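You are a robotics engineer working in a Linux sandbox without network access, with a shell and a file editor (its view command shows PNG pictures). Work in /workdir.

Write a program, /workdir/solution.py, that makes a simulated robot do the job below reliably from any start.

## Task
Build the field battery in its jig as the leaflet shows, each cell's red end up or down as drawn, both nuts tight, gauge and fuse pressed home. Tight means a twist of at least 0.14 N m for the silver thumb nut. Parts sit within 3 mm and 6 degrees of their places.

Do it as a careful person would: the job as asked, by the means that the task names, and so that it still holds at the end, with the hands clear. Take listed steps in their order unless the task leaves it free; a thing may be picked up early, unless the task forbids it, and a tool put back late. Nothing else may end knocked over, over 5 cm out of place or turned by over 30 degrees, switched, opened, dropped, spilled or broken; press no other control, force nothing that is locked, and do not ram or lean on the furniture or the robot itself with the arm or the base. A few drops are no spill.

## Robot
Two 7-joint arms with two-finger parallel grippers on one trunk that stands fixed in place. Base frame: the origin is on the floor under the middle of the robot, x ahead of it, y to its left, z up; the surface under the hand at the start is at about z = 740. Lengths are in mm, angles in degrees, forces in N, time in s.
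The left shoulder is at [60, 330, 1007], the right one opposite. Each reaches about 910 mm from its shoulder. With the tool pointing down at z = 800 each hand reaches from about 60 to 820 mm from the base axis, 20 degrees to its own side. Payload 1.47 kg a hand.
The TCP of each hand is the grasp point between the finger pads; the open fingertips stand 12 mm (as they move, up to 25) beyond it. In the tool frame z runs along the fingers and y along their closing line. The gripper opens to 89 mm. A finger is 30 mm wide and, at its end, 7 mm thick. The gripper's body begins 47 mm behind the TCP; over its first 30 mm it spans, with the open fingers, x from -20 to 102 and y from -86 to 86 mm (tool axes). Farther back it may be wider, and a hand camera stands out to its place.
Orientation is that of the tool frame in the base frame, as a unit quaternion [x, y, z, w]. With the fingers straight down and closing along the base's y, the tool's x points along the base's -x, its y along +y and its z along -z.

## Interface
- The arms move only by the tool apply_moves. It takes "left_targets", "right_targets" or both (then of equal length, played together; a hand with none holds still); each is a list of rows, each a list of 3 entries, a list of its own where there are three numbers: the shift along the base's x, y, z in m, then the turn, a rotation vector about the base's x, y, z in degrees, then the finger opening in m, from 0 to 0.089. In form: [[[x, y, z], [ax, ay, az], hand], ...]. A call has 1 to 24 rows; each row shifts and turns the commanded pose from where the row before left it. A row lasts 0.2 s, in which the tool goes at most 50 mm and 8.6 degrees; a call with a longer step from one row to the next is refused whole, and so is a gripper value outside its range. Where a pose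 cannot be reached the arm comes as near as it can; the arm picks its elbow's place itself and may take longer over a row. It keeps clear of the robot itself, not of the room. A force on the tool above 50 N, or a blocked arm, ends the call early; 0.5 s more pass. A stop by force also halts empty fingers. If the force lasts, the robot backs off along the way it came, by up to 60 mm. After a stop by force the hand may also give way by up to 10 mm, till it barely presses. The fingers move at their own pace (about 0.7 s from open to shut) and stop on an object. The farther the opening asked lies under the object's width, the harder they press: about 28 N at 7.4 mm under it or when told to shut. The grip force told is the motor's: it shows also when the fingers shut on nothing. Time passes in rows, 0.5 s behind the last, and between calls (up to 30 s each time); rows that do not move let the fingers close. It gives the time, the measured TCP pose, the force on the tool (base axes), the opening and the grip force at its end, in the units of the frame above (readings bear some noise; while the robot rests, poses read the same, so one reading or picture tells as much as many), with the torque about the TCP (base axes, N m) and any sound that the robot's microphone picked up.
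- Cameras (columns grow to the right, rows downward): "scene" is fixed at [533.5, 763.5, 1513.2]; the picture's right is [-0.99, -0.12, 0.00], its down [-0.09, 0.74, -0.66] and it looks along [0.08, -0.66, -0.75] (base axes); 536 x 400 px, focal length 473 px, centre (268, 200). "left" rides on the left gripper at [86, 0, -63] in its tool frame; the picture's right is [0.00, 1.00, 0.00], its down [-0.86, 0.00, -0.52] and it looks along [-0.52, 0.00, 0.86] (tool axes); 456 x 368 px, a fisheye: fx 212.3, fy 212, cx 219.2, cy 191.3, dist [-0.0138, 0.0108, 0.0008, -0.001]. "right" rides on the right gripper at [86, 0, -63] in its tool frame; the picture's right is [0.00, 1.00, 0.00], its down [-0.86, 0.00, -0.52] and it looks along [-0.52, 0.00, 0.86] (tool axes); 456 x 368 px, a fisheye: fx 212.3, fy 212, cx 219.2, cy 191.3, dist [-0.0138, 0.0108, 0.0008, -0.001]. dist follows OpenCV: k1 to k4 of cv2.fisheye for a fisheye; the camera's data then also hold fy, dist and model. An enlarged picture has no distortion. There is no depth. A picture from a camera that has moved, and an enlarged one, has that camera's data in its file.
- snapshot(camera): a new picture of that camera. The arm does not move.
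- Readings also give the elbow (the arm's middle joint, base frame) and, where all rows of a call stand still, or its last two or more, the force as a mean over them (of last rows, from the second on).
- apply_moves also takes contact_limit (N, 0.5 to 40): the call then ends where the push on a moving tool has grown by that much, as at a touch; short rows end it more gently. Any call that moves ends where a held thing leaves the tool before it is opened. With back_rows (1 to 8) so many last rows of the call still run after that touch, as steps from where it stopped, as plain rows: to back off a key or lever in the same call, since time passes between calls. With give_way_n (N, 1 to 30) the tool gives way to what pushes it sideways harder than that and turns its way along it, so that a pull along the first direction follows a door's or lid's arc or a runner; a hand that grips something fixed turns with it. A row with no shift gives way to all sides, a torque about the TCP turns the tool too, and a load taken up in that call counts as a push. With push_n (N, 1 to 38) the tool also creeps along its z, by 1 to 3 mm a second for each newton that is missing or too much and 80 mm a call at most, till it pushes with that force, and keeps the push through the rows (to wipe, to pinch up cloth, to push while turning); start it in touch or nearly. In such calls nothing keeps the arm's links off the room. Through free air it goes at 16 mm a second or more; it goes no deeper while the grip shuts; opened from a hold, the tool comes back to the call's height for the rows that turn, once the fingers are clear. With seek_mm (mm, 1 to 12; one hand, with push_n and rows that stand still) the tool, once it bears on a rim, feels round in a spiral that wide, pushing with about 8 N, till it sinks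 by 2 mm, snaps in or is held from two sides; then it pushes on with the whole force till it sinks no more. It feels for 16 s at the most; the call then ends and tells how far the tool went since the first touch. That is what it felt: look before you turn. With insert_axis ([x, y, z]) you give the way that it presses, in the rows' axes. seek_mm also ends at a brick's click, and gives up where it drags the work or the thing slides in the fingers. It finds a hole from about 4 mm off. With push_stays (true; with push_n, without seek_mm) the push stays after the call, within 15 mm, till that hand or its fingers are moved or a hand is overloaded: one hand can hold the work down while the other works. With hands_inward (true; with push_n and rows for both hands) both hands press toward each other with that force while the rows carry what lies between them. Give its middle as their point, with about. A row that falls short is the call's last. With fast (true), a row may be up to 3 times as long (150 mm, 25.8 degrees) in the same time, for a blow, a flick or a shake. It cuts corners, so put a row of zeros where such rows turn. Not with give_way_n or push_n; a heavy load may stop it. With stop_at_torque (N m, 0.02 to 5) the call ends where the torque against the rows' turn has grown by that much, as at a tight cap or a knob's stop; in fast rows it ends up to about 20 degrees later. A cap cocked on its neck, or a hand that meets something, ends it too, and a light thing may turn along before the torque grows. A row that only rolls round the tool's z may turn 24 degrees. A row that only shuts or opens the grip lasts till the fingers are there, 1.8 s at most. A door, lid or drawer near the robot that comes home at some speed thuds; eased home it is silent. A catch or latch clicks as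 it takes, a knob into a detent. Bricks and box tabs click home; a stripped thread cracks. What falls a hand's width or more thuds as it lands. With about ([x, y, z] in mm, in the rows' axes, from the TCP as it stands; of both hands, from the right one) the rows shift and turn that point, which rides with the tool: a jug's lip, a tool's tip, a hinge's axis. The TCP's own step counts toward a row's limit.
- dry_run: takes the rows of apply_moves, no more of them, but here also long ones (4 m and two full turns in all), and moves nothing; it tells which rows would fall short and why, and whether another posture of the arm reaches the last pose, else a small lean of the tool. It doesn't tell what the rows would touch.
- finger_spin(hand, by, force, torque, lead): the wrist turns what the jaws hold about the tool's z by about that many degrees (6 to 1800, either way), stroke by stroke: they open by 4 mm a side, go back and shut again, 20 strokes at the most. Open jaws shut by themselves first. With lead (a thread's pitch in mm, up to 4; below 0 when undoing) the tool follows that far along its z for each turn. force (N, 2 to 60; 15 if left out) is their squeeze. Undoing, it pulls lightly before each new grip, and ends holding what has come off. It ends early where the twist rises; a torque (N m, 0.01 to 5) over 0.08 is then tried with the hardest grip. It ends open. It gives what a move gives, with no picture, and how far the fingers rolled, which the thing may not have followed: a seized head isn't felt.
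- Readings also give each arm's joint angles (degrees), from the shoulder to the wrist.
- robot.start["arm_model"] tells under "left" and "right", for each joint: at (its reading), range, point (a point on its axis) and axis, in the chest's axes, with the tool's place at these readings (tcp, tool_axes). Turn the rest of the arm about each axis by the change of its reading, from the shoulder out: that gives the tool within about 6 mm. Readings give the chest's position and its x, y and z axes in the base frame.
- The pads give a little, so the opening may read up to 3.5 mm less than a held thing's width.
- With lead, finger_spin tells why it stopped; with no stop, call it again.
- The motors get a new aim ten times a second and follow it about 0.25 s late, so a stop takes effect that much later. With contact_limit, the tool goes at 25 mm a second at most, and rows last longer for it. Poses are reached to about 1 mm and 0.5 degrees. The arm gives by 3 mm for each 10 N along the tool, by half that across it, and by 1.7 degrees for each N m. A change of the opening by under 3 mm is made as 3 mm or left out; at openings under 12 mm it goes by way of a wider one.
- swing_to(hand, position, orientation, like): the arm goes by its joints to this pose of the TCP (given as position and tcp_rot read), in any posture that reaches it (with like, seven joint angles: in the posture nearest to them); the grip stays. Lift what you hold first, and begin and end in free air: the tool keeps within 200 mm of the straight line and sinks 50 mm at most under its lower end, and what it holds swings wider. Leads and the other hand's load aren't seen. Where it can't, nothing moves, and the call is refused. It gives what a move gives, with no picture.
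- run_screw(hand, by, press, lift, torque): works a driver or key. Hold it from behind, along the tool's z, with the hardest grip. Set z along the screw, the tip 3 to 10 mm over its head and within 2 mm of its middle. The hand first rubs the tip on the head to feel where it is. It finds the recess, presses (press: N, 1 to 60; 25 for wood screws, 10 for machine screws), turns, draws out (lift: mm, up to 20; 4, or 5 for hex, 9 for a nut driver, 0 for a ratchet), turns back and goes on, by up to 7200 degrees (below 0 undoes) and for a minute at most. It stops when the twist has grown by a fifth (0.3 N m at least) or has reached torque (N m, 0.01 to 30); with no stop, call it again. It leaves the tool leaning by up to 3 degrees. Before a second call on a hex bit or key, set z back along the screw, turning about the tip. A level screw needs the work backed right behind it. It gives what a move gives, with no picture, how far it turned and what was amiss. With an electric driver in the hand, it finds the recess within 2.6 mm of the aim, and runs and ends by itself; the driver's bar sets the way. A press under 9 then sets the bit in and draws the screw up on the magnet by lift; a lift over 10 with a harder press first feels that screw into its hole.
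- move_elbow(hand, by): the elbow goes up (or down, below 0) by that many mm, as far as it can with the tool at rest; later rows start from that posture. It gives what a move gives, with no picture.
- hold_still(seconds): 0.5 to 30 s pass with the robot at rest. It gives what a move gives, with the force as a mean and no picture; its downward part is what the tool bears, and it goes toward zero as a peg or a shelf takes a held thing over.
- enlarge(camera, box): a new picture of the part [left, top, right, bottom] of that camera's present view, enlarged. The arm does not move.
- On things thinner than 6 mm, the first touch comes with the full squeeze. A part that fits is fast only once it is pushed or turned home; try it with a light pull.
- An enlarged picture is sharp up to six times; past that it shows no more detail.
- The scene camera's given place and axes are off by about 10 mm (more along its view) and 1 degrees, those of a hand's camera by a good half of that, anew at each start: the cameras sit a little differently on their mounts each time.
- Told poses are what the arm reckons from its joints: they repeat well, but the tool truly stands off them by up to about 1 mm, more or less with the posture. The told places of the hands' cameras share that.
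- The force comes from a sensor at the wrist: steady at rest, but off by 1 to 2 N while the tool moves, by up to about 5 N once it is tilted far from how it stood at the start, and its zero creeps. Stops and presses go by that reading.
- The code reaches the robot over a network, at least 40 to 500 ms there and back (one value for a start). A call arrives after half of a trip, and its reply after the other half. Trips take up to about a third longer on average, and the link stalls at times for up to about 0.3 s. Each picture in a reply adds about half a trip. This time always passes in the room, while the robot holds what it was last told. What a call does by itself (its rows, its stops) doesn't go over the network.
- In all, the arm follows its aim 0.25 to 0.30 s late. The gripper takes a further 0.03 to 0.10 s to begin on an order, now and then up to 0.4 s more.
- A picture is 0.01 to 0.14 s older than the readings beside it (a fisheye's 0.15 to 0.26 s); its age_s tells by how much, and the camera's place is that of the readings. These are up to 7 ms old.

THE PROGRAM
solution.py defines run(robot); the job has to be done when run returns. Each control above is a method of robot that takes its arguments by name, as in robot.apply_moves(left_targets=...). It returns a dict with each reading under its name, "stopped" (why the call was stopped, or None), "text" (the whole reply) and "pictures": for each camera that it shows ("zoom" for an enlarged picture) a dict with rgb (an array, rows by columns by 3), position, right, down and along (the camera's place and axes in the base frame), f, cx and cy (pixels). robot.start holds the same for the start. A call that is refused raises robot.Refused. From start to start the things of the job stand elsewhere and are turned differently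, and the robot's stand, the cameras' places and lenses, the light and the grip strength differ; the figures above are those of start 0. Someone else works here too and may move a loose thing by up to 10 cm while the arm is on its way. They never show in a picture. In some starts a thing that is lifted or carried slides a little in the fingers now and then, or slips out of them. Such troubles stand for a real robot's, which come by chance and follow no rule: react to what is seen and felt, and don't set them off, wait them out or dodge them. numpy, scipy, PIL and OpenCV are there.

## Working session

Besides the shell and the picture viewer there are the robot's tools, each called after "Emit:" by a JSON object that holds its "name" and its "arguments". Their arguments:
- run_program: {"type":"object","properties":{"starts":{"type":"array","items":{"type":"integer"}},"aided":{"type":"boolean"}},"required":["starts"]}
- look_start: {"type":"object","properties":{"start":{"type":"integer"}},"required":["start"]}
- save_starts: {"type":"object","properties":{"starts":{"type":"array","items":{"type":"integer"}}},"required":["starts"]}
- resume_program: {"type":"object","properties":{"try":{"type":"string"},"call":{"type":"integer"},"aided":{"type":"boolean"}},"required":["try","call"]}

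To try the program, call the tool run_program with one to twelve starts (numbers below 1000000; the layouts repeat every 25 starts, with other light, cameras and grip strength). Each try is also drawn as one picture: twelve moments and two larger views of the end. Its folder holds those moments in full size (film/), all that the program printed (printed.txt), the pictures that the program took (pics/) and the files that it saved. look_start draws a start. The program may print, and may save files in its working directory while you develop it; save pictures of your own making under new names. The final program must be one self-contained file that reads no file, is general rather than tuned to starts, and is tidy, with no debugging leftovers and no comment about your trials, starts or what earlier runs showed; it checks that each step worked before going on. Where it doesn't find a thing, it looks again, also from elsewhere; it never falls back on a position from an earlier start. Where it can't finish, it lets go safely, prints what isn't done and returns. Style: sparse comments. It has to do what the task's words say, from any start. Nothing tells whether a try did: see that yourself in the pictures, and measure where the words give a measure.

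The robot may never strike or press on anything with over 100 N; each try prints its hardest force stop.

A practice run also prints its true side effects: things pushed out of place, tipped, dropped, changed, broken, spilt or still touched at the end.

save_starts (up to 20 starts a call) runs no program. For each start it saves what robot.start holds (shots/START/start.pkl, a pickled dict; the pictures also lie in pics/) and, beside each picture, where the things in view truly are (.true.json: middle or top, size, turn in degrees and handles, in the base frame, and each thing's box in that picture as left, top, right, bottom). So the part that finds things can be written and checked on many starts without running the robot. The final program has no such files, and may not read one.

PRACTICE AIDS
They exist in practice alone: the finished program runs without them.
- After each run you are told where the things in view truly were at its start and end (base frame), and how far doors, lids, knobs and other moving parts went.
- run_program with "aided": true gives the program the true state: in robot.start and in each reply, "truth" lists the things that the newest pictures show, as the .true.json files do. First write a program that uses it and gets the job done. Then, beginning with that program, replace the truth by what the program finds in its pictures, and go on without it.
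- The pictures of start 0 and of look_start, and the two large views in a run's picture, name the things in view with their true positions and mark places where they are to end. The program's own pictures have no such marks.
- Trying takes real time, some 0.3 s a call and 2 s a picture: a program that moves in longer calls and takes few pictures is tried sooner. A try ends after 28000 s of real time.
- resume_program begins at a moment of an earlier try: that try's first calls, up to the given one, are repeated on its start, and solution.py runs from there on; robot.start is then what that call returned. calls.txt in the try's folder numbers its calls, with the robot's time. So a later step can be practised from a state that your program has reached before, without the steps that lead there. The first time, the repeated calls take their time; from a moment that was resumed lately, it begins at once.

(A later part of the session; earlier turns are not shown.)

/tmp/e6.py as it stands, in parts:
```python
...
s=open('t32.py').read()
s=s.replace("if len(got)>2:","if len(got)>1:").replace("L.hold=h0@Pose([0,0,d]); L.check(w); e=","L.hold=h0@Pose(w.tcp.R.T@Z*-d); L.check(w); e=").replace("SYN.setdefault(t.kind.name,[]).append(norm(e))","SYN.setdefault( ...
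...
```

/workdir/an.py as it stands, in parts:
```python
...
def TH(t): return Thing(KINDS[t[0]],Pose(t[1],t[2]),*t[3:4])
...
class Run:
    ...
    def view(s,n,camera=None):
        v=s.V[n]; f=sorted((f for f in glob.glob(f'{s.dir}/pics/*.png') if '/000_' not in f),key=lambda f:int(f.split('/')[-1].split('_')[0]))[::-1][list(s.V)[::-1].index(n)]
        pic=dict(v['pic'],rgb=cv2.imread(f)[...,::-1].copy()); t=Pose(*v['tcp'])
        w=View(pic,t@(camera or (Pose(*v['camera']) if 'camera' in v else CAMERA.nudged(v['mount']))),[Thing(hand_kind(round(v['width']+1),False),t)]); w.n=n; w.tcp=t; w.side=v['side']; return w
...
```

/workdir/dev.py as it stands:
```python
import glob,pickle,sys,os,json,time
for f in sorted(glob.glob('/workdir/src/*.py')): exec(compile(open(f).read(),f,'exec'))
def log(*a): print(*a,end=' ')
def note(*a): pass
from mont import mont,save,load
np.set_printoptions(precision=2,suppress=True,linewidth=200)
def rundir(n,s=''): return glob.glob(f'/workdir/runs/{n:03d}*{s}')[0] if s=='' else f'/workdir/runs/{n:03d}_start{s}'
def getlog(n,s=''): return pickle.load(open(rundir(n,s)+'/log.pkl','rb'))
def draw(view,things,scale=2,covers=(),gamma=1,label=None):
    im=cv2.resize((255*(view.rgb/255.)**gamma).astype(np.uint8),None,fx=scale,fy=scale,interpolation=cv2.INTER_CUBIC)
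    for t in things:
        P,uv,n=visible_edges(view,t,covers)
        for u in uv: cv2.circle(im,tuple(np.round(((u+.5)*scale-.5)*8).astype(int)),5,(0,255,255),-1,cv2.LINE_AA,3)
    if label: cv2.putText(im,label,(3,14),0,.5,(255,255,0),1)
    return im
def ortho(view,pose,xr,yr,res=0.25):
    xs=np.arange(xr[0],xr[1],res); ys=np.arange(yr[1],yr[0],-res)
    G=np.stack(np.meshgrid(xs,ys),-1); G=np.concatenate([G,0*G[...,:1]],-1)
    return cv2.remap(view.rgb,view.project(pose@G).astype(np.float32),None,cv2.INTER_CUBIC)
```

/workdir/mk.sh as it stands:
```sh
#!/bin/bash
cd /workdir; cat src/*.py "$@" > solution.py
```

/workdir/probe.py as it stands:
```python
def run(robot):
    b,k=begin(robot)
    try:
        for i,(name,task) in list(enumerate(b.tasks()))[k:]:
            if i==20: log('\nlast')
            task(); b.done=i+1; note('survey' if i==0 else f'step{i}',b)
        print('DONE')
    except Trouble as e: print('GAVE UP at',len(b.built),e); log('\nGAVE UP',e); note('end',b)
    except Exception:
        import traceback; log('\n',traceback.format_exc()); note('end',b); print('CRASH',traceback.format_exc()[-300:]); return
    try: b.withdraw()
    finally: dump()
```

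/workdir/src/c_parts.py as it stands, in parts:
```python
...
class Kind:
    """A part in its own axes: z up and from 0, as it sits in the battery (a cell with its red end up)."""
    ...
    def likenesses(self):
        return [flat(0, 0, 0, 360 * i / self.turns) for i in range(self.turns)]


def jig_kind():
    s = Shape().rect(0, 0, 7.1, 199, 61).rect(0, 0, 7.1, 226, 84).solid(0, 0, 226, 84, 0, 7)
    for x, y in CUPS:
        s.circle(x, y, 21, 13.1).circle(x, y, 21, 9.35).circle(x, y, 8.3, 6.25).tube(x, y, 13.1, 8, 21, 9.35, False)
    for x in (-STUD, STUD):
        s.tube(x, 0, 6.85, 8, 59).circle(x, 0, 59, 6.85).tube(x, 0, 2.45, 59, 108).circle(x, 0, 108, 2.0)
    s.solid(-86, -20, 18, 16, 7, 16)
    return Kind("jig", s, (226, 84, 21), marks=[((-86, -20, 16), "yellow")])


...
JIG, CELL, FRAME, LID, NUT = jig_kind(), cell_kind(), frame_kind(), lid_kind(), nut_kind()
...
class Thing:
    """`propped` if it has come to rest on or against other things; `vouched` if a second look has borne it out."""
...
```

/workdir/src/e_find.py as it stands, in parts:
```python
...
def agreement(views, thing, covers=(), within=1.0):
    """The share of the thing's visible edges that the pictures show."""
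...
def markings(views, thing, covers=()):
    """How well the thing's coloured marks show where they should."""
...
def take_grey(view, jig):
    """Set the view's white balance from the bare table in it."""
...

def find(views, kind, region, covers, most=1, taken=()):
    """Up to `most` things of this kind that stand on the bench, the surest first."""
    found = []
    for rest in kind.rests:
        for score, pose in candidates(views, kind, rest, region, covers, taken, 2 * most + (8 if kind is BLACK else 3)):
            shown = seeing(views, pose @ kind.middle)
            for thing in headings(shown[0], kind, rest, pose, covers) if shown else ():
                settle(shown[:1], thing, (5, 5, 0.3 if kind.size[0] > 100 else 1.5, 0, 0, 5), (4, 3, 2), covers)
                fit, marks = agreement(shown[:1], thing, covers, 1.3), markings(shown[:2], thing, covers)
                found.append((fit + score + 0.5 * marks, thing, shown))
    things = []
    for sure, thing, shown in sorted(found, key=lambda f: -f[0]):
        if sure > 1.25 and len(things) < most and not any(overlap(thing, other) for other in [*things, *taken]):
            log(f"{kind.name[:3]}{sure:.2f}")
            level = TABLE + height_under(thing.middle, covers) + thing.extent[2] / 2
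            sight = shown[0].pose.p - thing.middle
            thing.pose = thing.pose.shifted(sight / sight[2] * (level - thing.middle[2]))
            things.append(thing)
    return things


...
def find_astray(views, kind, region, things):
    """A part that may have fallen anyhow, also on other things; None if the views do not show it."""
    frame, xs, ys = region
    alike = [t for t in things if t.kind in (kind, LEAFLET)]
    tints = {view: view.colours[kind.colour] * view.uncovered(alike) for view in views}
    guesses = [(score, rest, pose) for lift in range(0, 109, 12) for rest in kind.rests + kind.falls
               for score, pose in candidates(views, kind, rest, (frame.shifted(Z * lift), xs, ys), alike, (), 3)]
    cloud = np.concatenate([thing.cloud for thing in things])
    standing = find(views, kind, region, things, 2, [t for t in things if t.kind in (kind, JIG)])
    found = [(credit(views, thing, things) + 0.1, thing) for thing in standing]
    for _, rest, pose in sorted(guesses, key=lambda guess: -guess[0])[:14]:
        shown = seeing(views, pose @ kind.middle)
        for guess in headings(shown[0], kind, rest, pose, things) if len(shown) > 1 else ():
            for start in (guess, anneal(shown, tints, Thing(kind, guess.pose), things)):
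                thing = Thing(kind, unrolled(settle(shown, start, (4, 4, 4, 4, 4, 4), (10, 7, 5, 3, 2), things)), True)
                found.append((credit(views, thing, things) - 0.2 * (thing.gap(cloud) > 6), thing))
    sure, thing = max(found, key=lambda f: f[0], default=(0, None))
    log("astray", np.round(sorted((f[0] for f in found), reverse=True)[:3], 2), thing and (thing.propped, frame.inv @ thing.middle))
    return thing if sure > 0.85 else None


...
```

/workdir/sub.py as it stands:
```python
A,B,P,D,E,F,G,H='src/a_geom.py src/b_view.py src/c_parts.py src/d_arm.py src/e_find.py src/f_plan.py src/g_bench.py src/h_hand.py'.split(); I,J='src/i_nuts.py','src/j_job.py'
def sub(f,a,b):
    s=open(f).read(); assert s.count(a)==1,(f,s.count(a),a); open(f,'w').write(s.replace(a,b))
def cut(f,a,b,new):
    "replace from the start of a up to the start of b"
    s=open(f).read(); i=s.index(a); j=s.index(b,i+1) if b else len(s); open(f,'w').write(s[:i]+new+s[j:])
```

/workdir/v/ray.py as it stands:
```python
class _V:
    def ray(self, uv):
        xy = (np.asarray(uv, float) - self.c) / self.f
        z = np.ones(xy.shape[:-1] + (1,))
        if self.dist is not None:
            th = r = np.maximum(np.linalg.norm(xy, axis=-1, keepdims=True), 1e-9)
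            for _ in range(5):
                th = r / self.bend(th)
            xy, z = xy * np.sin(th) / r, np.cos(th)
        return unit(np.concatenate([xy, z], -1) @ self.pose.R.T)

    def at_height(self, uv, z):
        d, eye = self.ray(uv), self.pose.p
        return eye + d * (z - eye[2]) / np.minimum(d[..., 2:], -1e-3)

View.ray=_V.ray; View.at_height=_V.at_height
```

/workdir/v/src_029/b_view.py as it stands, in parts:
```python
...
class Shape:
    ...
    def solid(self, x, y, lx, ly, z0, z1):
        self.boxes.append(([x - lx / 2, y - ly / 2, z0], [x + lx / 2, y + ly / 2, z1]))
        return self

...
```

View /workdir/v/z.png

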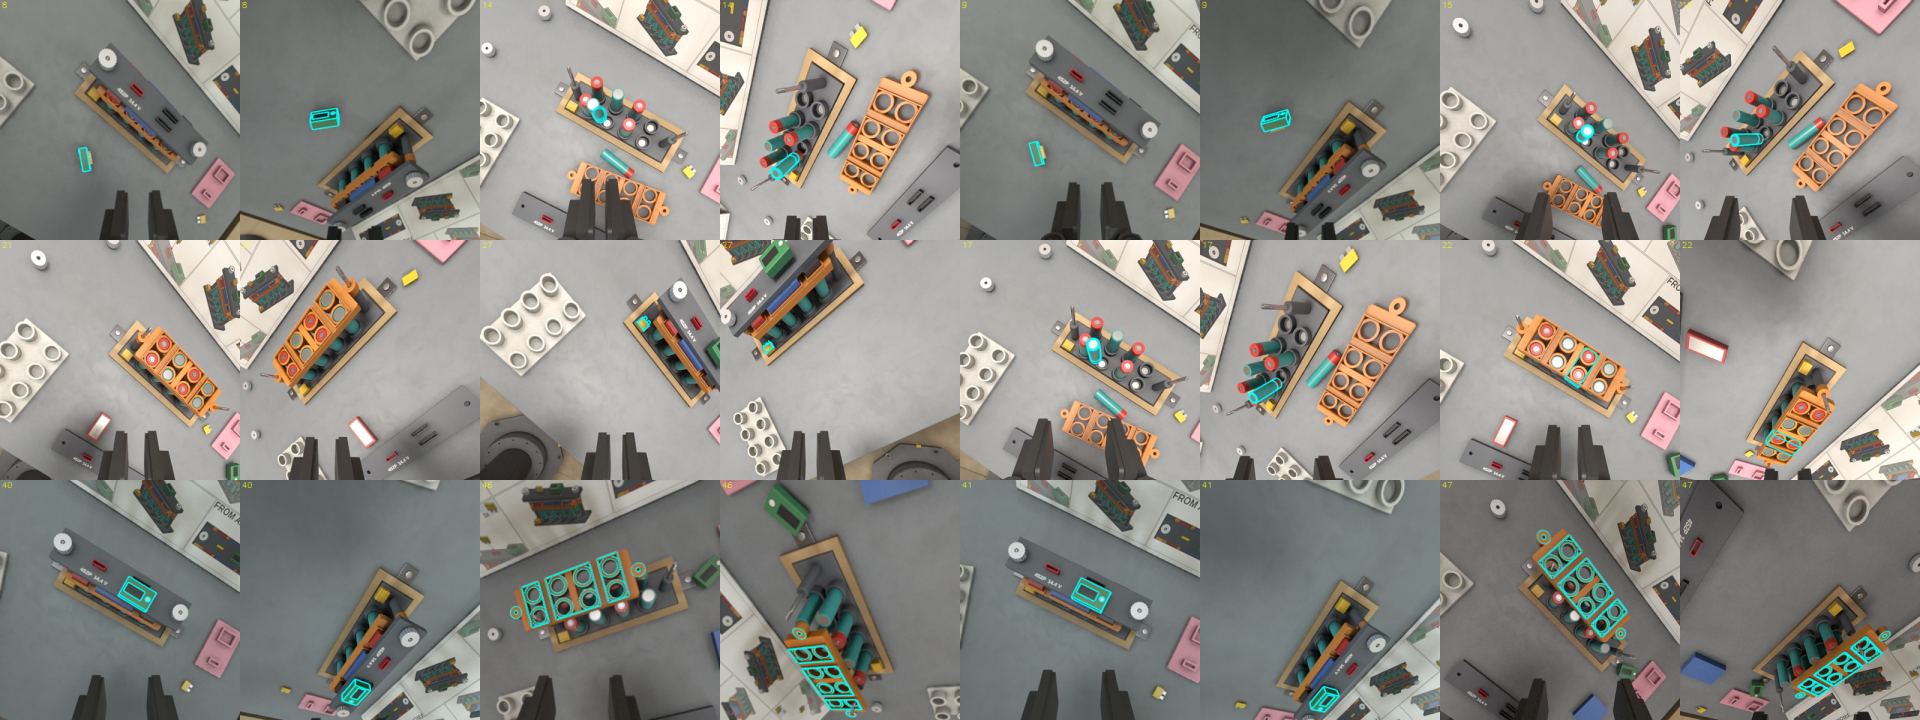

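```bash
cd /workdir && python - <<'E'
from sub import *
sub(P,'''    s.solid(-86, -20, 18, 16, 7, 16)
    return Kind("jig", s, (226, 84, 21), marks=[((-86, -20, 16), "yellow")])''','''    s.solid(-87, -20, 20, 18, 7, 20)
    return Kind("jig", s, (226, 84, 21), marks=[((-86, -20, 20), "yellow")])''')
sub(E,'''def find(views, kind, region, covers, most=1, taken=()):''','''def find(views, kind, region, covers, most=1, taken=(), falls=()):''')
sub(E,'''    for rest in kind.rests:
        for score, pose in candidates''','''    for rest in kind.rests + falls:
        for score, pose in candidates''')
sub(E,"if t.kind in (kind, JIG)])","if t.kind in (kind, JIG)], kind.falls)")
sub(E,"return thing if sure > 0.85 else None","return thing if sure > 1.0 else None")
sub(E,'''(thing.propped, frame.inv @ thing.middle))''','''(thing.propped, (frame.inv @ thing.middle).round().tolist()))''')
E
cat > t41.py <<'E'
from an import *
for d in sorted(glob.glob('runs/02[578]_*')+glob.glob('runs/030_*')):
    r=Run(int(d[5:8]),int(d.split('start')[-1])); F=[f for f in r.fits if f['after'][0]=='jig' and len(f['views'])==3]
    if not F: continue
    fr=TH(F[-1]['after']).pose; views=[take_grey(r.view(n),fr) for n in F[-1]['views']]
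    print(d[14:],*[f'{markings(views,Thing(JIG,fr@t)):.2f}' for t in JIG.likenesses()],f'{agreement(views,Thing(JIG,fr),(),2):.2f}',end=' | ')
E
(python t41.py > v/o1.txt 2>&1; python t40.py 8 9 >> v/o1.txt) & python t40.py 27 28 29 33 36 22; wait; cat v/o1.txt
```

```text
27 44 1192 fuse [0.97 0.93 0.77] None true ([86.0, -486.0, -691.0], 90) 7s
28 44 1227 fuse [0.92 0.87 0.84] None true ([86.0, -486.0, -691.0], 90) 7s
29 44 1261 fuse [1.01 0.92 0.91] (True, [-87.0, -25.0, 30.0], 110) true ([86.0, -486.0, -691.0], 90) 7s
33 44 1397 fuse [0.99 0.84 0.82] None true ([86.0, -486.0, -691.0], 90) 8s
36 44 1499 fuse [1.03 0.95 0.87] (True, [-90.0, -21.0, 23.0], 111) true ([86.0, -486.0, -691.0], 90) 8s
22 44 643 red block [0.89 0.46 0.  ] None true ([-42.0, -157.0, 7.0], 180) 4s
26 0.67 0.00 0.99 | 30 0.63 0.00 0.99 | 31 0.94 0.00 0.99 | 45 0.70 0.00 0.99 | 48 0.76 0.00 0.98 | 51 0.92 0.00 0.99 | 52 0.83 0.00 0.99 | 53 0.70 0.00 0.99 | 54 0.90 0.00 0.92 | 59 0.67 0.00 0.99 | 60 0.68 0.00 0.99 | 63 0.81 0.00 0.99 | 64 0.90 0.00 0.99 | 66 0.68 0.00 0.90 | 67 0.77 0.00 0.99 | 68 0.83 0.00 0.98 | 37 0.67 0.00 0.98 | 44 1.00 0.00 0.99 | 47 0.59 0.00 0.99 | 49 0.71 0.00 0.99 | 8 37 1052 gauge [1.14 0.85 0.85] (False, [-30.0, -118.0, 13.0], 90) true None 12s
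9 37 1056 gauge [1.22 0.93 0.91] (False, [-30.0, -118.0, 13.0], 90) true None 13s
```

```bash
cd /workdir && ./mk.sh hook.py probe.py && python -c "import ast;ast.parse(open('solution.py').read())" && cp -r src v/src_031
```

```text
(no output)
```

Emit:
{"name": "run_program", "arguments": {"starts": [71,73,74,76,77,81,84,85,87,90,91,92], "aided": true}}

```text
start 71: the program ran to its end; ended at 4825 s after 2090 calls; force stops 0; side effects: none; picture: runs/031_start71/film.png
truly, at the start (base frame, mm): lithium cell middle [645.0, 117.0, 772.0], turned -11.0 degrees; lithium cell middle [704.0, 391.0, 772.0], turned 142.0 degrees; lithium cell middle [616.0, 234.0, 778.0], turned -103.0 degrees; lithium cell middle [933.0, 218.0, 772.0], turned 164.0 degrees; lithium cell middle [568.0, 314.0, 772.0], turned -154.0 degrees; lithium cell middle [785.0, 303.0, 772.0], turned -86.0 degrees; lithium cell middle [731.0, 255.0, 772.0], turned -150.0 degrees; lithium cell middle [644.0, 179.0, 778.0], turned -103.0 degrees; orange frame middle [604.0, -43.0, 749.0], turned 93.0 degrees; red contact block middle [469.0, -136.0, 747.0], turned 28.0 degrees; blue contact block middle [547.0, -216.0, 747.0], turned -84.0 degrees; black contact block middle [429.0, -246.0, 747.0], turned -44.0 degrees; pack lid middle [496.0, 18.0, 749.0], turned -114.0 degrees; silver thumb nut middle [727.0, 152.0, 746.0], turned 96.0 degrees; silver thumb nut middle [808.0, 199.0, 746.0], turned -1.0 degrees; pack fuse middle [666.0, -308.0, 743.0], turned 57.0 degrees
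truly, at the end (base frame, mm): lithium cell middle [734.0, 29.0, 780.0], turned 4.0 degrees; lithium cell middle [704.0, 35.0, 780.0], turned 127.0 degrees; lithium cell middle [695.0, 0.0, 780.0], turned -114.0 degrees; lithium cell middle [688.0, -35.0, 780.0], turned 165.0 degrees; lithium cell middle [710.0, -77.0, 780.0], turned -126.0 degrees; lithium cell middle [680.0, -70.0, 780.0], turned -166.0 degrees; lithium cell middle [718.0, -42.0, 780.0], turned -164.0 degrees; lithium cell middle [727.0, -7.0, 780.0], turned -92.0 degrees; orange frame middle [691.0, -91.0, 808.0], turned 77.0 degrees; red contact block middle [721.0, 31.0, 820.0], turned 76.0 degrees; blue contact block middle [709.0, -21.0, 820.0], turned -104.0 degrees; black contact block middle [696.0, -72.0, 820.0], turned 77.0 degrees; pack lid middle [707.0, -21.0, 836.0], turned -103.0 degrees; silver thumb nut middle [726.0, 63.0, 843.0], turned 61.0 degrees; silver thumb nut middle [688.0, -105.0, 843.0], turned -26.0 degrees; pack fuse middle [666.0, -308.0, 743.0], turned 57.0 degrees
GAVE UP at 15 there is no way to bring a gauge to its place

start 73: the program ran to its end; ended at 1083 s after 485 calls; force stops 0; side effects: none; picture: runs/031_start73/film.png
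truly, at the start (base frame, mm): lithium cell middle [642.0, 125.0, 772.0], turned 113.0 degrees; lithium cell middle [571.0, 126.0, 772.0], turned 97.0 degrees; lithium cell middle [616.0, 234.0, 778.0], turned -103.0 degrees; lithium cell middle [730.0, 303.0, 772.0], turned 114.0 degrees; lithium cell middle [740.0, 238.0, 772.0], turned -95.0 degrees; lithium cell middle [527.0, 149.0, 749.0], turned 167.0 degrees; lithium cell middle [492.0, 151.0, 772.0], turned 5.0 degrees; lithium cell middle [644.0, 179.0, 778.0], turned -103.0 degrees; orange frame middle [579.0, -1.0, 749.0], turned -101.0 degrees; red contact block middle [427.0, -164.0, 747.0], turned -31.0 degrees; blue contact block middle [558.0, -160.0, 747.0], turned -98.0 degrees; black contact block middle [499.0, -228.0, 747.0], turned 75.0 degrees; pack lid middle [474.0, -10.0, 749.0], turned -99.0 degrees; silver thumb nut middle [592.0, 349.0, 746.0], turned -112.0 degrees; silver thumb nut middle [716.0, 178.0, 746.0], turned 179.0 degrees; pack fuse middle [865.0, -229.0, 743.0], turned -13.0 degrees
truly, at the end (base frame, mm): lithium cell middle [710.0, -77.0, 780.0], turned 7.0 degrees; lithium cell middle [718.0, -41.0, 780.0], turned 82.0 degrees; lithium cell middle [696.0, 0.0, 780.0], turned -103.0 degrees; lithium cell middle [704.0, 35.0, 780.0], turned 99.0 degrees; lithium cell middle [688.0, -35.0, 780.0], turned -95.0 degrees; lithium cell middle [488.0, 9.0, 759.0], turned -134.0 degrees; lithium cell middle [734.0, 29.0, 780.0], turned 8.0 degrees; lithium cell middle [726.0, -6.0, 780.0], turned -72.0 degrees; orange frame middle [580.0, -1.0, 749.0], turned -101.0 degrees; red contact block middle [427.0, -164.0, 747.0], turned -31.0 degrees; blue contact block middle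 [558.0, -160.0, 747.0], turned -98.0 degrees; black contact block middle [499.0, -228.0, 747.0], turned 75.0 degrees; pack lid middle [483.0, -1.0, 749.0], turned -99.0 degrees; silver thumb nut middle [592.0, 349.0, 746.0], turned -112.0 degrees; silver thumb nut middle [716.0, 178.0, 746.0], turned 179.0 degrees; pack fuse middle [865.0, -229.0, 743.0], turned -13.0 degrees
GAVE UP at 7 it takes too many moves

start 74: the program ran to its end; ended at 1589 s after 926 calls; force stops 0; side effects: none; picture: runs/031_start74/film.png
truly, at the start (base frame, mm): lithium cell middle [554.0, 286.0, 772.0], turned 144.0 degrees; lithium cell middle [702.0, 332.0, 772.0], turned -11.0 degrees; lithium cell middle [616.0, 234.0, 778.0], turned -103.0 degrees; lithium cell middle [742.0, 158.0, 772.0], turned 1.0 degrees; lithium cell middle [634.0, 320.0, 772.0], turned 43.0 degrees; lithium cell middle [700.0, 207.0, 772.0], turned 162.0 degrees; lithium cell middle [699.0, 151.0, 772.0], turned 171.0 degrees; lithium cell middle [644.0, 179.0, 778.0], turned -103.0 degrees; orange frame middle [585.0, 7.0, 749.0], turned -103.0 degrees; red contact block middle [501.0, -240.0, 747.0], turned 1.0 degrees; blue contact block middle [558.0, -148.0, 747.0], turned 164.0 degrees; black contact block middle [426.0, -171.0, 747.0], turned -146.0 degrees; pack lid middle [495.0, 21.0, 749.0], turned -103.0 degrees; silver thumb nut middle [778.0, 182.0, 746.0], turned 2.0 degrees; silver thumb nut middle [861.0, 246.0, 746.0], turned 73.0 degrees; pack fuse middle [583.0, -291.0, 743.0], turned 60.0 degrees
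truly, at the end (base frame, mm): lithium cell middle [680.0, -70.0, 780.0], turned -94.0 degrees; lithium cell middle [719.0, -41.0, 780.0], turned -40.0 degrees; lithium cell middle [696.0, 0.0, 780.0], turned -103.0 degrees; lithium cell middle [735.0, 29.0, 780.0], turned -59.0 degrees; lithium cell middle [711.0, -77.0, 780.0], turned 97.0 degrees; lithium cell middle [705.0, 36.0, 780.0], turned 162.0 degrees; lithium cell middle [688.0, -35.0, 780.0], turned 176.0 degrees; lithium cell middle [727.0, -7.0, 780.0], turned -73.0 degrees; orange frame middle [708.0, -21.0, 809.0], turned -102.0 degrees; red contact block middle [720.0, 32.0, 820.0], turned 77.0 degrees; blue contact block middle [708.0, -21.0, 820.0], turned -103.0 degrees; black contact block middle [696.0, -73.0, 820.0], turned -102.0 degrees; pack lid middle [708.0, -20.0, 836.0], turned -103.0 degrees; silver thumb nut middle [726.0, 64.0, 843.0], turned -75.0 degrees; silver thumb nut middle [689.0, -104.0, 843.0], turned 43.0 degrees; pack fuse middle [583.0, -291.0, 743.0], turned 60.0 degrees
GAVE UP at 16 the gauge does not go home

start 76: the program ran to its end; ended at 2238 s after 1001 calls; force stops 0; side effects: none; picture: runs/031_start76/film.png
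truly, at the start (base frame, mm): lithium cell middle [299.0, 684.0, 772.0], turned 122.0 degrees; lithium cell middle [310.0, 382.0, 772.0], turned -52.0 degrees; lithium cell middle [354.0, 537.0, 778.0], turned -59.0 degrees; lithium cell middle [571.0, 721.0, 772.0], turned 107.0 degrees; lithium cell middle [357.0, 440.0, 772.0], turned -122.0 degrees; lithium cell middle [364.0, 664.0, 772.0], turned -73.0 degrees; lithium cell middle [205.0, 600.0, 772.0], turned -61.0 degrees; lithium cell middle [413.0, 516.0, 778.0], turned -59.0 degrees; orange frame middle [480.0, 347.0, 749.0], turned -58.0 degrees; red contact block middle [496.0, 67.0, 747.0], turned 43.0 degrees; blue contact block middle [642.0, 154.0, 747.0], turned -149.0 degrees; black contact block middle [545.0, 137.0, 747.0], turned -39.0 degrees; pack lid middle [432.0, 278.0, 749.0], turned -52.0 degrees; silver thumb nut middle [461.0, 649.0, 746.0], turned 180.0 degrees; silver thumb nut middle [321.0, 611.0, 746.0], turned 81.0 degrees; charge gauge module middle [577.0, 222.0, 749.0], turned -95.0 degrees
truly, at the end (base frame, mm): lithium cell middle [608.0, 407.0, 780.0], turned 46.0 degrees; lithium cell middle [627.0, 376.0, 780.0], turned 128.0 degrees; lithium cell middle [589.0, 436.0, 780.0], turned -135.0 degrees; lithium cell middle [544.0, 450.0, 780.0], turned 126.0 degrees; lithium cell middle [582.0, 390.0, 780.0], turned -108.0 degrees; lithium cell middle [570.0, 467.0, 780.0], turned -133.0 degrees; lithium cell middle [601.0, 360.0, 780.0], turned -69.0 degrees; lithium cell middle [563.0, 420.0, 780.0], turned -61.0 degrees; orange frame middle [586.0, 413.0, 809.0], turned -58.0 degrees; red contact block middle [557.0, 458.0, 820.0], turned 122.0 degrees; blue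 contact block middle [586.0, 413.0, 820.0], turned 122.0 degrees; black contact block middle [614.0, 367.0, 820.0], turned -58.0 degrees; pack lid middle [583.0, 415.0, 850.0], turned -59.0 degrees; silver thumb nut middle [539.0, 486.0, 840.0], turned 114.0 degrees; silver thumb nut middle [672.0, 100.0, 750.0], turned -93.0 degrees; pack fuse middle [826.0, 235.0, 743.0], turned -2.0 degrees
GAVE UP at 15 a nut is not on its stud

start 77: the program ran to its end; ended at 1794 s after 959 calls; force stops 1, the hardest at 50 N; side effects: none; picture: runs/031_start77/film.png
truly, at the start (base frame, mm): lithium cell middle [741.0, 180.0, 772.0], turned -153.0 degrees; lithium cell middle [795.0, 276.0, 772.0], turned -5.0 degrees; lithium cell middle [616.0, 234.0, 778.0], turned -103.0 degrees; lithium cell middle [866.0, 198.0, 772.0], turned 121.0 degrees; lithium cell middle [781.0, 187.0, 772.0], turned 53.0 degrees; lithium cell middle [495.0, -119.0, 772.0], turned 158.0 degrees; lithium cell middle [492.0, 244.0, 772.0], turned -31.0 degrees; lithium cell middle [644.0, 179.0, 778.0], turned -103.0 degrees; orange frame middle [584.0, 5.0, 749.0], turned -101.0 degrees; red contact block middle [593.0, -145.0, 747.0], turned 159.0 degrees; blue contact block middle [509.0, -193.0, 747.0], turned -74.0 degrees; black contact block middle [425.0, -156.0, 747.0], turned -112.0 degrees; pack lid middle [497.0, 26.0, 749.0], turned -103.0 degrees; silver thumb nut middle [696.0, 328.0, 746.0], turned 170.0 degrees; silver thumb nut middle [595.0, 364.0, 746.0], turned 21.0 degrees; pack fuse middle [554.0, -312.0, 743.0], turned 27.0 degrees
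truly, at the end (base frame, mm): lithium cell middle [710.0, -77.0, 780.0], turned -82.0 degrees; lithium cell middle [718.0, -41.0, 780.0], turned -35.0 degrees; lithium cell middle [695.0, 1.0, 780.0], turned -100.0 degrees; lithium cell middle [680.0, -69.0, 780.0], turned 93.0 degrees; lithium cell middle [687.0, -35.0, 780.0], turned 43.0 degrees; lithium cell middle [703.0, 36.0, 780.0], turned -172.0 degrees; lithium cell middle [734.0, 29.0, 780.0], turned -31.0 degrees; lithium cell middle [726.0, -6.0, 780.0], turned -69.0 degrees; orange frame middle [707.0, -20.0, 809.0], turned -103.0 degrees; red contact block middle [718.0, 32.0, 820.0], turned -102.0 degrees; blue contact block middle [707.0, -20.0, 820.0], turned -103.0 degrees; black contact block middle [695.0, -73.0, 820.0], turned -103.0 degrees; pack lid middle [707.0, -21.0, 836.0], turned -103.0 degrees; silver thumb nut middle [688.0, -104.0, 843.0], turned 157.0 degrees; silver thumb nut middle [725.0, 64.0, 843.0], turned -87.0 degrees; pack fuse middle [714.0, 15.0, 848.0], turned 76.0 degrees
GAVE UP at 17 the fuse does not go home

start 81: the program ran to its end; ended at 1621 s after 841 calls; force stops 0; side effects: none; picture: runs/031_start81/film.png
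truly, at the start (base frame, mm): lithium cell middle [460.0, 159.0, 772.0], turned -73.0 degrees; lithium cell middle [732.0, 152.0, 772.0], turned -79.0 degrees; lithium cell middle [613.0, 146.0, 778.0], turned -96.0 degrees; lithium cell middle [781.0, 92.0, 772.0], turned 46.0 degrees; lithium cell middle [562.0, 168.0, 778.0], turned 14.0 degrees; lithium cell middle [599.0, 250.0, 772.0], turned -145.0 degrees; lithium cell middle [780.0, 136.0, 772.0], turned 14.0 degrees; lithium cell middle [648.0, 94.0, 778.0], turned -96.0 degrees; orange frame middle [531.0, -89.0, 749.0], turned -100.0 degrees; red contact block middle [409.0, -269.0, 747.0], turned 106.0 degrees; blue contact block middle [494.0, -288.0, 747.0], turned -79.0 degrees; black contact block middle [489.0, -375.0, 747.0], turned 171.0 degrees; pack lid middle [447.0, -74.0, 749.0], turned -103.0 degrees; silver thumb nut middle [516.0, 202.0, 746.0], turned 64.0 degrees; silver thumb nut middle [646.0, 28.0, 746.0], turned -50.0 degrees; pack fuse middle [376.0, -117.0, 743.0], turned 178.0 degrees
truly, at the end (base frame, mm): lithium cell middle [685.0, -71.0, 780.0], turned -44.0 degrees; lithium cell middle [655.0, -64.0, 780.0], turned -73.0 degrees; lithium cell middle [646.0, -100.0, 780.0], turned -92.0 degrees; lithium cell middle [631.0, -170.0, 780.0], turned 170.0 degrees; lithium cell middle [669.0, -141.0, 780.0], turned -1.0 degrees; lithium cell middle [639.0, -134.0, 780.0], turned -141.0 degrees; lithium cell middle [661.0, -176.0, 780.0], turned -100.0 degrees; lithium cell middle [677.0, -106.0, 780.0], turned -51.0 degrees; orange frame middle [658.0, -120.0, 809.0], turned -103.0 degrees; red contact block middle [670.0, -68.0, 820.0], turned 77.0 degrees; blue contact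 block middle [658.0, -120.0, 820.0], turned 77.0 degrees; black contact block middle [647.0, -173.0, 820.0], turned -103.0 degrees; pack lid middle [658.0, -120.0, 836.0], turned -103.0 degrees; silver thumb nut middle [676.0, -37.0, 843.0], turned -7.0 degrees; silver thumb nut middle [639.0, -204.0, 843.0], turned -34.0 degrees; pack fuse middle [666.0, -85.0, 848.0], turned 77.0 degrees
DONE

start 84: the program ran to its end; ended at 1941 s after 957 calls; force stops 0; side effects: none; picture: runs/031_start84/film.png
truly, at the start (base frame, mm): lithium cell middle [709.0, 299.0, 772.0], turned -137.0 degrees; lithium cell middle [709.0, 140.0, 772.0], turned 104.0 degrees; lithium cell middle [616.0, 234.0, 778.0], turned -103.0 degrees; lithium cell middle [836.0, 284.0, 772.0], turned 102.0 degrees; lithium cell middle [550.0, 391.0, 772.0], turned -98.0 degrees; lithium cell middle [701.0, 245.0, 772.0], turned 39.0 degrees; lithium cell middle [797.0, 270.0, 772.0], turned -88.0 degrees; lithium cell middle [644.0, 179.0, 778.0], turned -103.0 degrees; orange frame middle [578.0, 24.0, 749.0], turned -92.0 degrees; red contact block middle [534.0, -273.0, 747.0], turned 65.0 degrees; blue contact block middle [586.0, -132.0, 747.0], turned -96.0 degrees; black contact block middle [453.0, -151.0, 747.0], turned 47.0 degrees; pack lid middle [497.0, 26.0, 749.0], turned -103.0 degrees; silver thumb nut middle [574.0, 318.0, 746.0], turned -87.0 degrees; silver thumb nut middle [761.0, 169.0, 746.0], turned -72.0 degrees; pack fuse middle [453.0, -220.0, 743.0], turned 114.0 degrees
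truly, at the end (base frame, mm): lithium cell middle [704.0, 35.0, 780.0], turned -152.0 degrees; lithium cell middle [735.0, 28.0, 780.0], turned 44.0 degrees; lithium cell middle [696.0, 0.0, 780.0], turned -103.0 degrees; lithium cell middle [711.0, -78.0, 780.0], turned -112.0 degrees; lithium cell middle [680.0, -70.0, 780.0], turned 126.0 degrees; lithium cell middle [719.0, -42.0, 780.0], turned 25.0 degrees; lithium cell middle [688.0, -35.0, 780.0], turned -104.0 degrees; lithium cell middle [727.0, -7.0, 780.0], turned -88.0 degrees; orange frame middle [708.0, -21.0, 809.0], turned -103.0 degrees; red contact block middle [720.0, 31.0, 820.0], turned 77.0 degrees; blue contact block middle [708.0, -21.0, 820.0], turned -103.0 degrees; black contact block middle [697.0, -73.0, 820.0], turned 77.0 degrees; pack lid middle [627.0, -40.0, 749.0], turned -101.0 degrees; silver thumb nut middle [574.0, 318.0, 746.0], turned -87.0 degrees; silver thumb nut middle [761.0, 169.0, 746.0], turned -72.0 degrees; pack fuse middle [453.0, -220.0, 743.0], turned 114.0 degrees
GAVE UP at 12 there is no way to bring a lid to its place

start 85: the program ran to its end; ended at 1987 s after 1034 calls; force stops 0; side effects: none; picture: runs/031_start85/film.png
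truly, at the start (base frame, mm): lithium cell middle [590.0, 343.0, 772.0], turned -53.0 degrees; lithium cell middle [558.0, 186.0, 772.0], turned -73.0 degrees; lithium cell middle [683.0, 262.0, 778.0], turned -68.0 degrees; lithium cell middle [621.0, 119.0, 772.0], turned -176.0 degrees; lithium cell middle [683.0, 127.0, 772.0], turned -130.0 degrees; lithium cell middle [515.0, 207.0, 772.0], turned -156.0 degrees; lithium cell middle [668.0, 387.0, 772.0], turned -13.0 degrees; lithium cell middle [738.0, 233.0, 778.0], turned -68.0 degrees; orange frame middle [583.0, -10.0, 749.0], turned -93.0 degrees; red contact block middle [432.0, -147.0, 747.0], turned -10.0 degrees; blue contact block middle [547.0, -190.0, 747.0], turned -69.0 degrees; black contact block middle [440.0, -253.0, 747.0], turned -81.0 degrees; pack lid middle [492.0, 3.0, 749.0], turned -102.0 degrees; silver thumb nut middle [796.0, 194.0, 746.0], turned -112.0 degrees; silver thumb nut middle [750.0, 121.0, 746.0], turned -78.0 degrees; pack fuse middle [619.0, -148.0, 743.0], turned -70.0 degrees
truly, at the end (base frame, mm): lithium cell middle [705.0, 35.0, 780.0], turned -68.0 degrees; lithium cell middle [689.0, -35.0, 780.0], turned -133.0 degrees; lithium cell middle [727.0, -7.0, 780.0], turned -128.0 degrees; lithium cell middle [719.0, -41.0, 780.0], turned -176.0 degrees; lithium cell middle [735.0, 29.0, 780.0], turned -115.0 degrees; lithium cell middle [711.0, -77.0, 780.0], turned -92.0 degrees; lithium cell middle [696.0, 0.0, 780.0], turned 87.0 degrees; lithium cell middle [681.0, -70.0, 780.0], turned -21.0 degrees; orange frame middle [708.0, -21.0, 809.0], turned -103.0 degrees; red contact block middle [720.0, 32.0, 820.0], turned 77.0 degrees; blue contact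 block middle [708.0, -21.0, 820.0], turned -103.0 degrees; black contact block middle [696.0, -74.0, 820.0], turned -103.0 degrees; pack lid middle [708.0, -21.0, 836.0], turned -103.0 degrees; silver thumb nut middle [726.0, 63.0, 843.0], turned -151.0 degrees; silver thumb nut middle [689.0, -105.0, 843.0], turned -86.0 degrees; pack fuse middle [716.0, 14.0, 848.0], turned 77.0 degrees
DONE

start 87: the program ran to its end; ended at 1453 s after 823 calls; force stops 0; side effects: none; picture: runs/031_start87/film.png
truly, at the start (base frame, mm): lithium cell middle [620.0, 217.0, 772.0], turned 83.0 degrees; lithium cell middle [776.0, 190.0, 772.0], turned -142.0 degrees; lithium cell middle [580.0, 133.0, 778.0], turned -102.0 degrees; lithium cell middle [488.0, 208.0, 772.0], turned 172.0 degrees; lithium cell middle [547.0, 288.0, 772.0], turned -177.0 degrees; lithium cell middle [527.0, 221.0, 772.0], turned 135.0 degrees; lithium cell middle [563.0, -243.0, 772.0], turned 91.0 degrees; lithium cell middle [609.0, 78.0, 778.0], turned -102.0 degrees; orange frame middle [537.0, -96.0, 749.0], turned -103.0 degrees; red contact block middle [411.0, -252.0, 747.0], turned -51.0 degrees; blue contact block middle [494.0, -250.0, 747.0], turned -115.0 degrees; black contact block middle [399.0, -317.0, 747.0], turned -67.0 degrees; pack lid middle [430.0, -93.0, 749.0], turned -113.0 degrees; silver thumb nut middle [820.0, 170.0, 746.0], turned 177.0 degrees; silver thumb nut middle [694.0, 54.0, 746.0], turned -168.0 degrees; pack fuse middle [535.0, -346.0, 743.0], turned 33.0 degrees
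truly, at the end (base frame, mm): lithium cell middle [655.0, -64.0, 780.0], turned 83.0 degrees; lithium cell middle [631.0, -170.0, 780.0], turned 10.0 degrees; lithium cell middle [647.0, -99.0, 780.0], turned -159.0 degrees; lithium cell middle [669.0, -142.0, 780.0], turned 162.0 degrees; lithium cell middle [661.0, -177.0, 780.0], turned -58.0 degrees; lithium cell middle [639.0, -134.0, 780.0], turned 76.0 degrees; lithium cell middle [685.0, -71.0, 780.0], turned 166.0 degrees; lithium cell middle [677.0, -106.0, 780.0], turned -57.0 degrees; orange frame middle [658.0, -121.0, 809.0], turned -103.0 degrees; red contact block middle [670.0, -68.0, 820.0], turned -102.0 degrees; blue contact block middle [659.0, -120.0, 820.0], turned -102.0 degrees; black contact block middle [646.0, -173.0, 820.0], turned 77.0 degrees; pack lid middle [658.0, -121.0, 836.0], turned -103.0 degrees; silver thumb nut middle [639.0, -204.0, 843.0], turned 132.0 degrees; silver thumb nut middle [676.0, -37.0, 843.0], turned 142.0 degrees; pack fuse middle [666.0, -86.0, 848.0], turned 78.0 degrees
DONE

start 90: the program ran to its end; ended at 1858 s after 1053 calls; force stops 0; side effects: none; picture: runs/031_start90/film.png
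truly, at the start (base frame, mm): lithium cell middle [658.0, 138.0, 772.0], turned 50.0 degrees; lithium cell middle [708.0, 322.0, 772.0], turned 55.0 degrees; lithium cell middle [678.0, 237.0, 778.0], turned -96.0 degrees; lithium cell middle [615.0, 216.0, 778.0], turned 30.0 degrees; lithium cell middle [679.0, 382.0, 772.0], turned 27.0 degrees; lithium cell middle [913.0, 276.0, 772.0], turned 111.0 degrees; lithium cell middle [489.0, 174.0, 772.0], turned 64.0 degrees; lithium cell middle [713.0, 185.0, 778.0], turned -96.0 degrees; orange frame middle [585.0, 7.0, 749.0], turned -103.0 degrees; red contact block middle [407.0, -199.0, 747.0], turned -19.0 degrees; blue contact block middle [548.0, -251.0, 747.0], turned 135.0 degrees; black contact block middle [557.0, -174.0, 747.0], turned -96.0 degrees; pack lid middle [487.0, 21.0, 749.0], turned -109.0 degrees; silver thumb nut middle [811.0, 209.0, 746.0], turned 132.0 degrees; silver thumb nut middle [529.0, 222.0, 746.0], turned 66.0 degrees; pack fuse middle [757.0, -247.0, 743.0], turned 6.0 degrees
truly, at the end (base frame, mm): lithium cell middle [711.0, -77.0, 780.0], turned 75.0 degrees; lithium cell middle [689.0, -35.0, 780.0], turned 40.0 degrees; lithium cell middle [697.0, 0.0, 780.0], turned -96.0 degrees; lithium cell middle [718.0, -42.0, 780.0], turned 16.0 degrees; lithium cell middle [705.0, 35.0, 780.0], turned 13.0 degrees; lithium cell middle [680.0, -70.0, 780.0], turned 104.0 degrees; lithium cell middle [735.0, 29.0, 780.0], turned 64.0 degrees; lithium cell middle [727.0, -7.0, 780.0], turned -80.0 degrees; orange frame middle [707.0, -21.0, 809.0], turned -103.0 degrees; red contact block middle [719.0, 32.0, 820.0], turned 77.0 degrees; blue contact block middle [708.0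, -20.0, 820.0], turned -103.0 degrees; black contact block middle [696.0, -73.0, 820.0], turned -103.0 degrees; pack lid middle [708.0, -21.0, 836.0], turned -103.0 degrees; silver thumb nut middle [689.0, -104.0, 843.0], turned 130.0 degrees; silver thumb nut middle [726.0, 63.0, 843.0], turned -14.0 degrees; pack fuse middle [716.0, 14.0, 848.0], turned 77.0 degrees
DONE

start 91: the program ran to its end; ended at 1524 s after 908 calls; force stops 0; side effects: none; picture: runs/031_start91/film.png
truly, at the start (base frame, mm): lithium cell middle [725.0, 206.0, 772.0], turned -68.0 degrees; lithium cell middle [589.0, 393.0, 772.0], turned 99.0 degrees; lithium cell middle [612.0, 226.0, 778.0], turned -112.0 degrees; lithium cell middle [469.0, 160.0, 772.0], turned 169.0 degrees; lithium cell middle [753.0, 323.0, 772.0], turned -86.0 degrees; lithium cell middle [633.0, 327.0, 772.0], turned -165.0 degrees; lithium cell middle [586.0, 316.0, 772.0], turned 55.0 degrees; lithium cell middle [631.0, 167.0, 778.0], turned -112.0 degrees; orange frame middle [570.0, -30.0, 749.0], turned -91.0 degrees; red contact block middle [746.0, -308.0, 747.0], turned -68.0 degrees; blue contact block middle [459.0, -173.0, 747.0], turned 104.0 degrees; black contact block middle [493.0, -258.0, 747.0], turned 97.0 degrees; pack lid middle [497.0, 26.0, 749.0], turned -103.0 degrees; silver thumb nut middle [835.0, 259.0, 746.0], turned 165.0 degrees; silver thumb nut middle [740.0, 157.0, 746.0], turned 66.0 degrees; pack fuse middle [660.0, -304.0, 743.0], turned -101.0 degrees
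truly, at the end (base frame, mm): lithium cell middle [705.0, 35.0, 780.0], turned -68.0 degrees; lithium cell middle [680.0, -70.0, 780.0], turned -49.0 degrees; lithium cell middle [727.0, -7.0, 780.0], turned -82.0 degrees; lithium cell middle [735.0, 29.0, 780.0], turned 169.0 degrees; lithium cell middle [689.0, -35.0, 780.0], turned -100.0 degrees; lithium cell middle [719.0, -42.0, 780.0], turned 166.0 degrees; lithium cell middle [711.0, -77.0, 780.0], turned 84.0 degrees; lithium cell middle [697.0, 0.0, 780.0], turned -112.0 degrees; orange frame middle [708.0, -21.0, 809.0], turned -103.0 degrees; red contact block middle [720.0, 32.0, 820.0], turned -103.0 degrees; blue contact block middle [708.0, -21.0, 820.0], turned 77.0 degrees; black contact block middle [696.0, -73.0, 820.0], turned 77.0 degrees; pack lid middle [708.0, -21.0, 836.0], turned -103.0 degrees; silver thumb nut middle [689.0, -105.0, 843.0], turned 147.0 degrees; silver thumb nut middle [726.0, 63.0, 843.0], turned 7.0 degrees; pack fuse middle [716.0, 14.0, 848.0], turned 78.0 degrees
DONE

start 92: the program ran to its end; ended at 1929 s after 897 calls; force stops 0; side effects: none; picture: runs/031_start92/film.png
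truly, at the start (base frame, mm): lithium cell middle [576.0, 343.0, 772.0], turned -12.0 degrees; lithium cell middle [770.0, 368.0, 772.0], turned 41.0 degrees; lithium cell middle [700.0, 283.0, 778.0], turned -94.0 degrees; lithium cell middle [836.0, 344.0, 772.0], turned -67.0 degrees; lithium cell middle [674.0, 183.0, 772.0], turned -173.0 degrees; lithium cell middle [439.0, -54.0, 772.0], turned 84.0 degrees; lithium cell middle [801.0, 235.0, 772.0], turned 172.0 degrees; lithium cell middle [736.0, 232.0, 778.0], turned -94.0 degrees; orange frame middle [585.0, 56.0, 749.0], turned -103.0 degrees; red contact block middle [751.0, -198.0, 747.0], turned 1.0 degrees; blue contact block middle [537.0, -202.0, 747.0], turned 104.0 degrees; black contact block middle [606.0, -86.0, 747.0], turned -168.0 degrees; pack lid middle [497.0, 76.0, 749.0], turned -103.0 degrees; silver thumb nut middle [720.0, 179.0, 746.0], turned -177.0 degrees; silver thumb nut middle [524.0, -94.0, 746.0], turned -34.0 degrees; pack fuse middle [760.0, -255.0, 743.0], turned -108.0 degrees
truly, at the end (base frame, mm): lithium cell middle [704.0, 84.0, 780.0], turned -27.0 degrees; lithium cell middle [688.0, 14.0, 780.0], turned 24.0 degrees; lithium cell middle [696.0, 49.0, 780.0], turned -109.0 degrees; lithium cell middle [680.0, -21.0, 780.0], turned -33.0 degrees; lithium cell middle [735.0, 77.0, 780.0], turned 142.0 degrees; lithium cell middle [710.0, -28.0, 780.0], turned -33.0 degrees; lithium cell middle [726.0, 43.0, 780.0], turned -154.0 degrees; orange frame middle [708.0, 28.0, 809.0], turned -103.0 degrees; red contact block middle [719.0, 81.0, 820.0], turned 78.0 degrees; blue contact block middle [708.0, 28.0, 820.0], turned 77.0 degrees; black contact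 block middle [696.0, -24.0, 820.0], turned -103.0 degrees; pack lid middle [708.0, 28.0, 836.0], turned -103.0 degrees; silver thumb nut middle [688.0, -56.0, 843.0], turned -180.0 degrees; silver thumb nut middle [726.0, 112.0, 843.0], turned -41.0 degrees; pack fuse middle [716.0, 63.0, 848.0], turned 77.0 degrees; charge gauge module middle [703.0, 7.0, 848.0], turned -103.0 degrees
DONE
```

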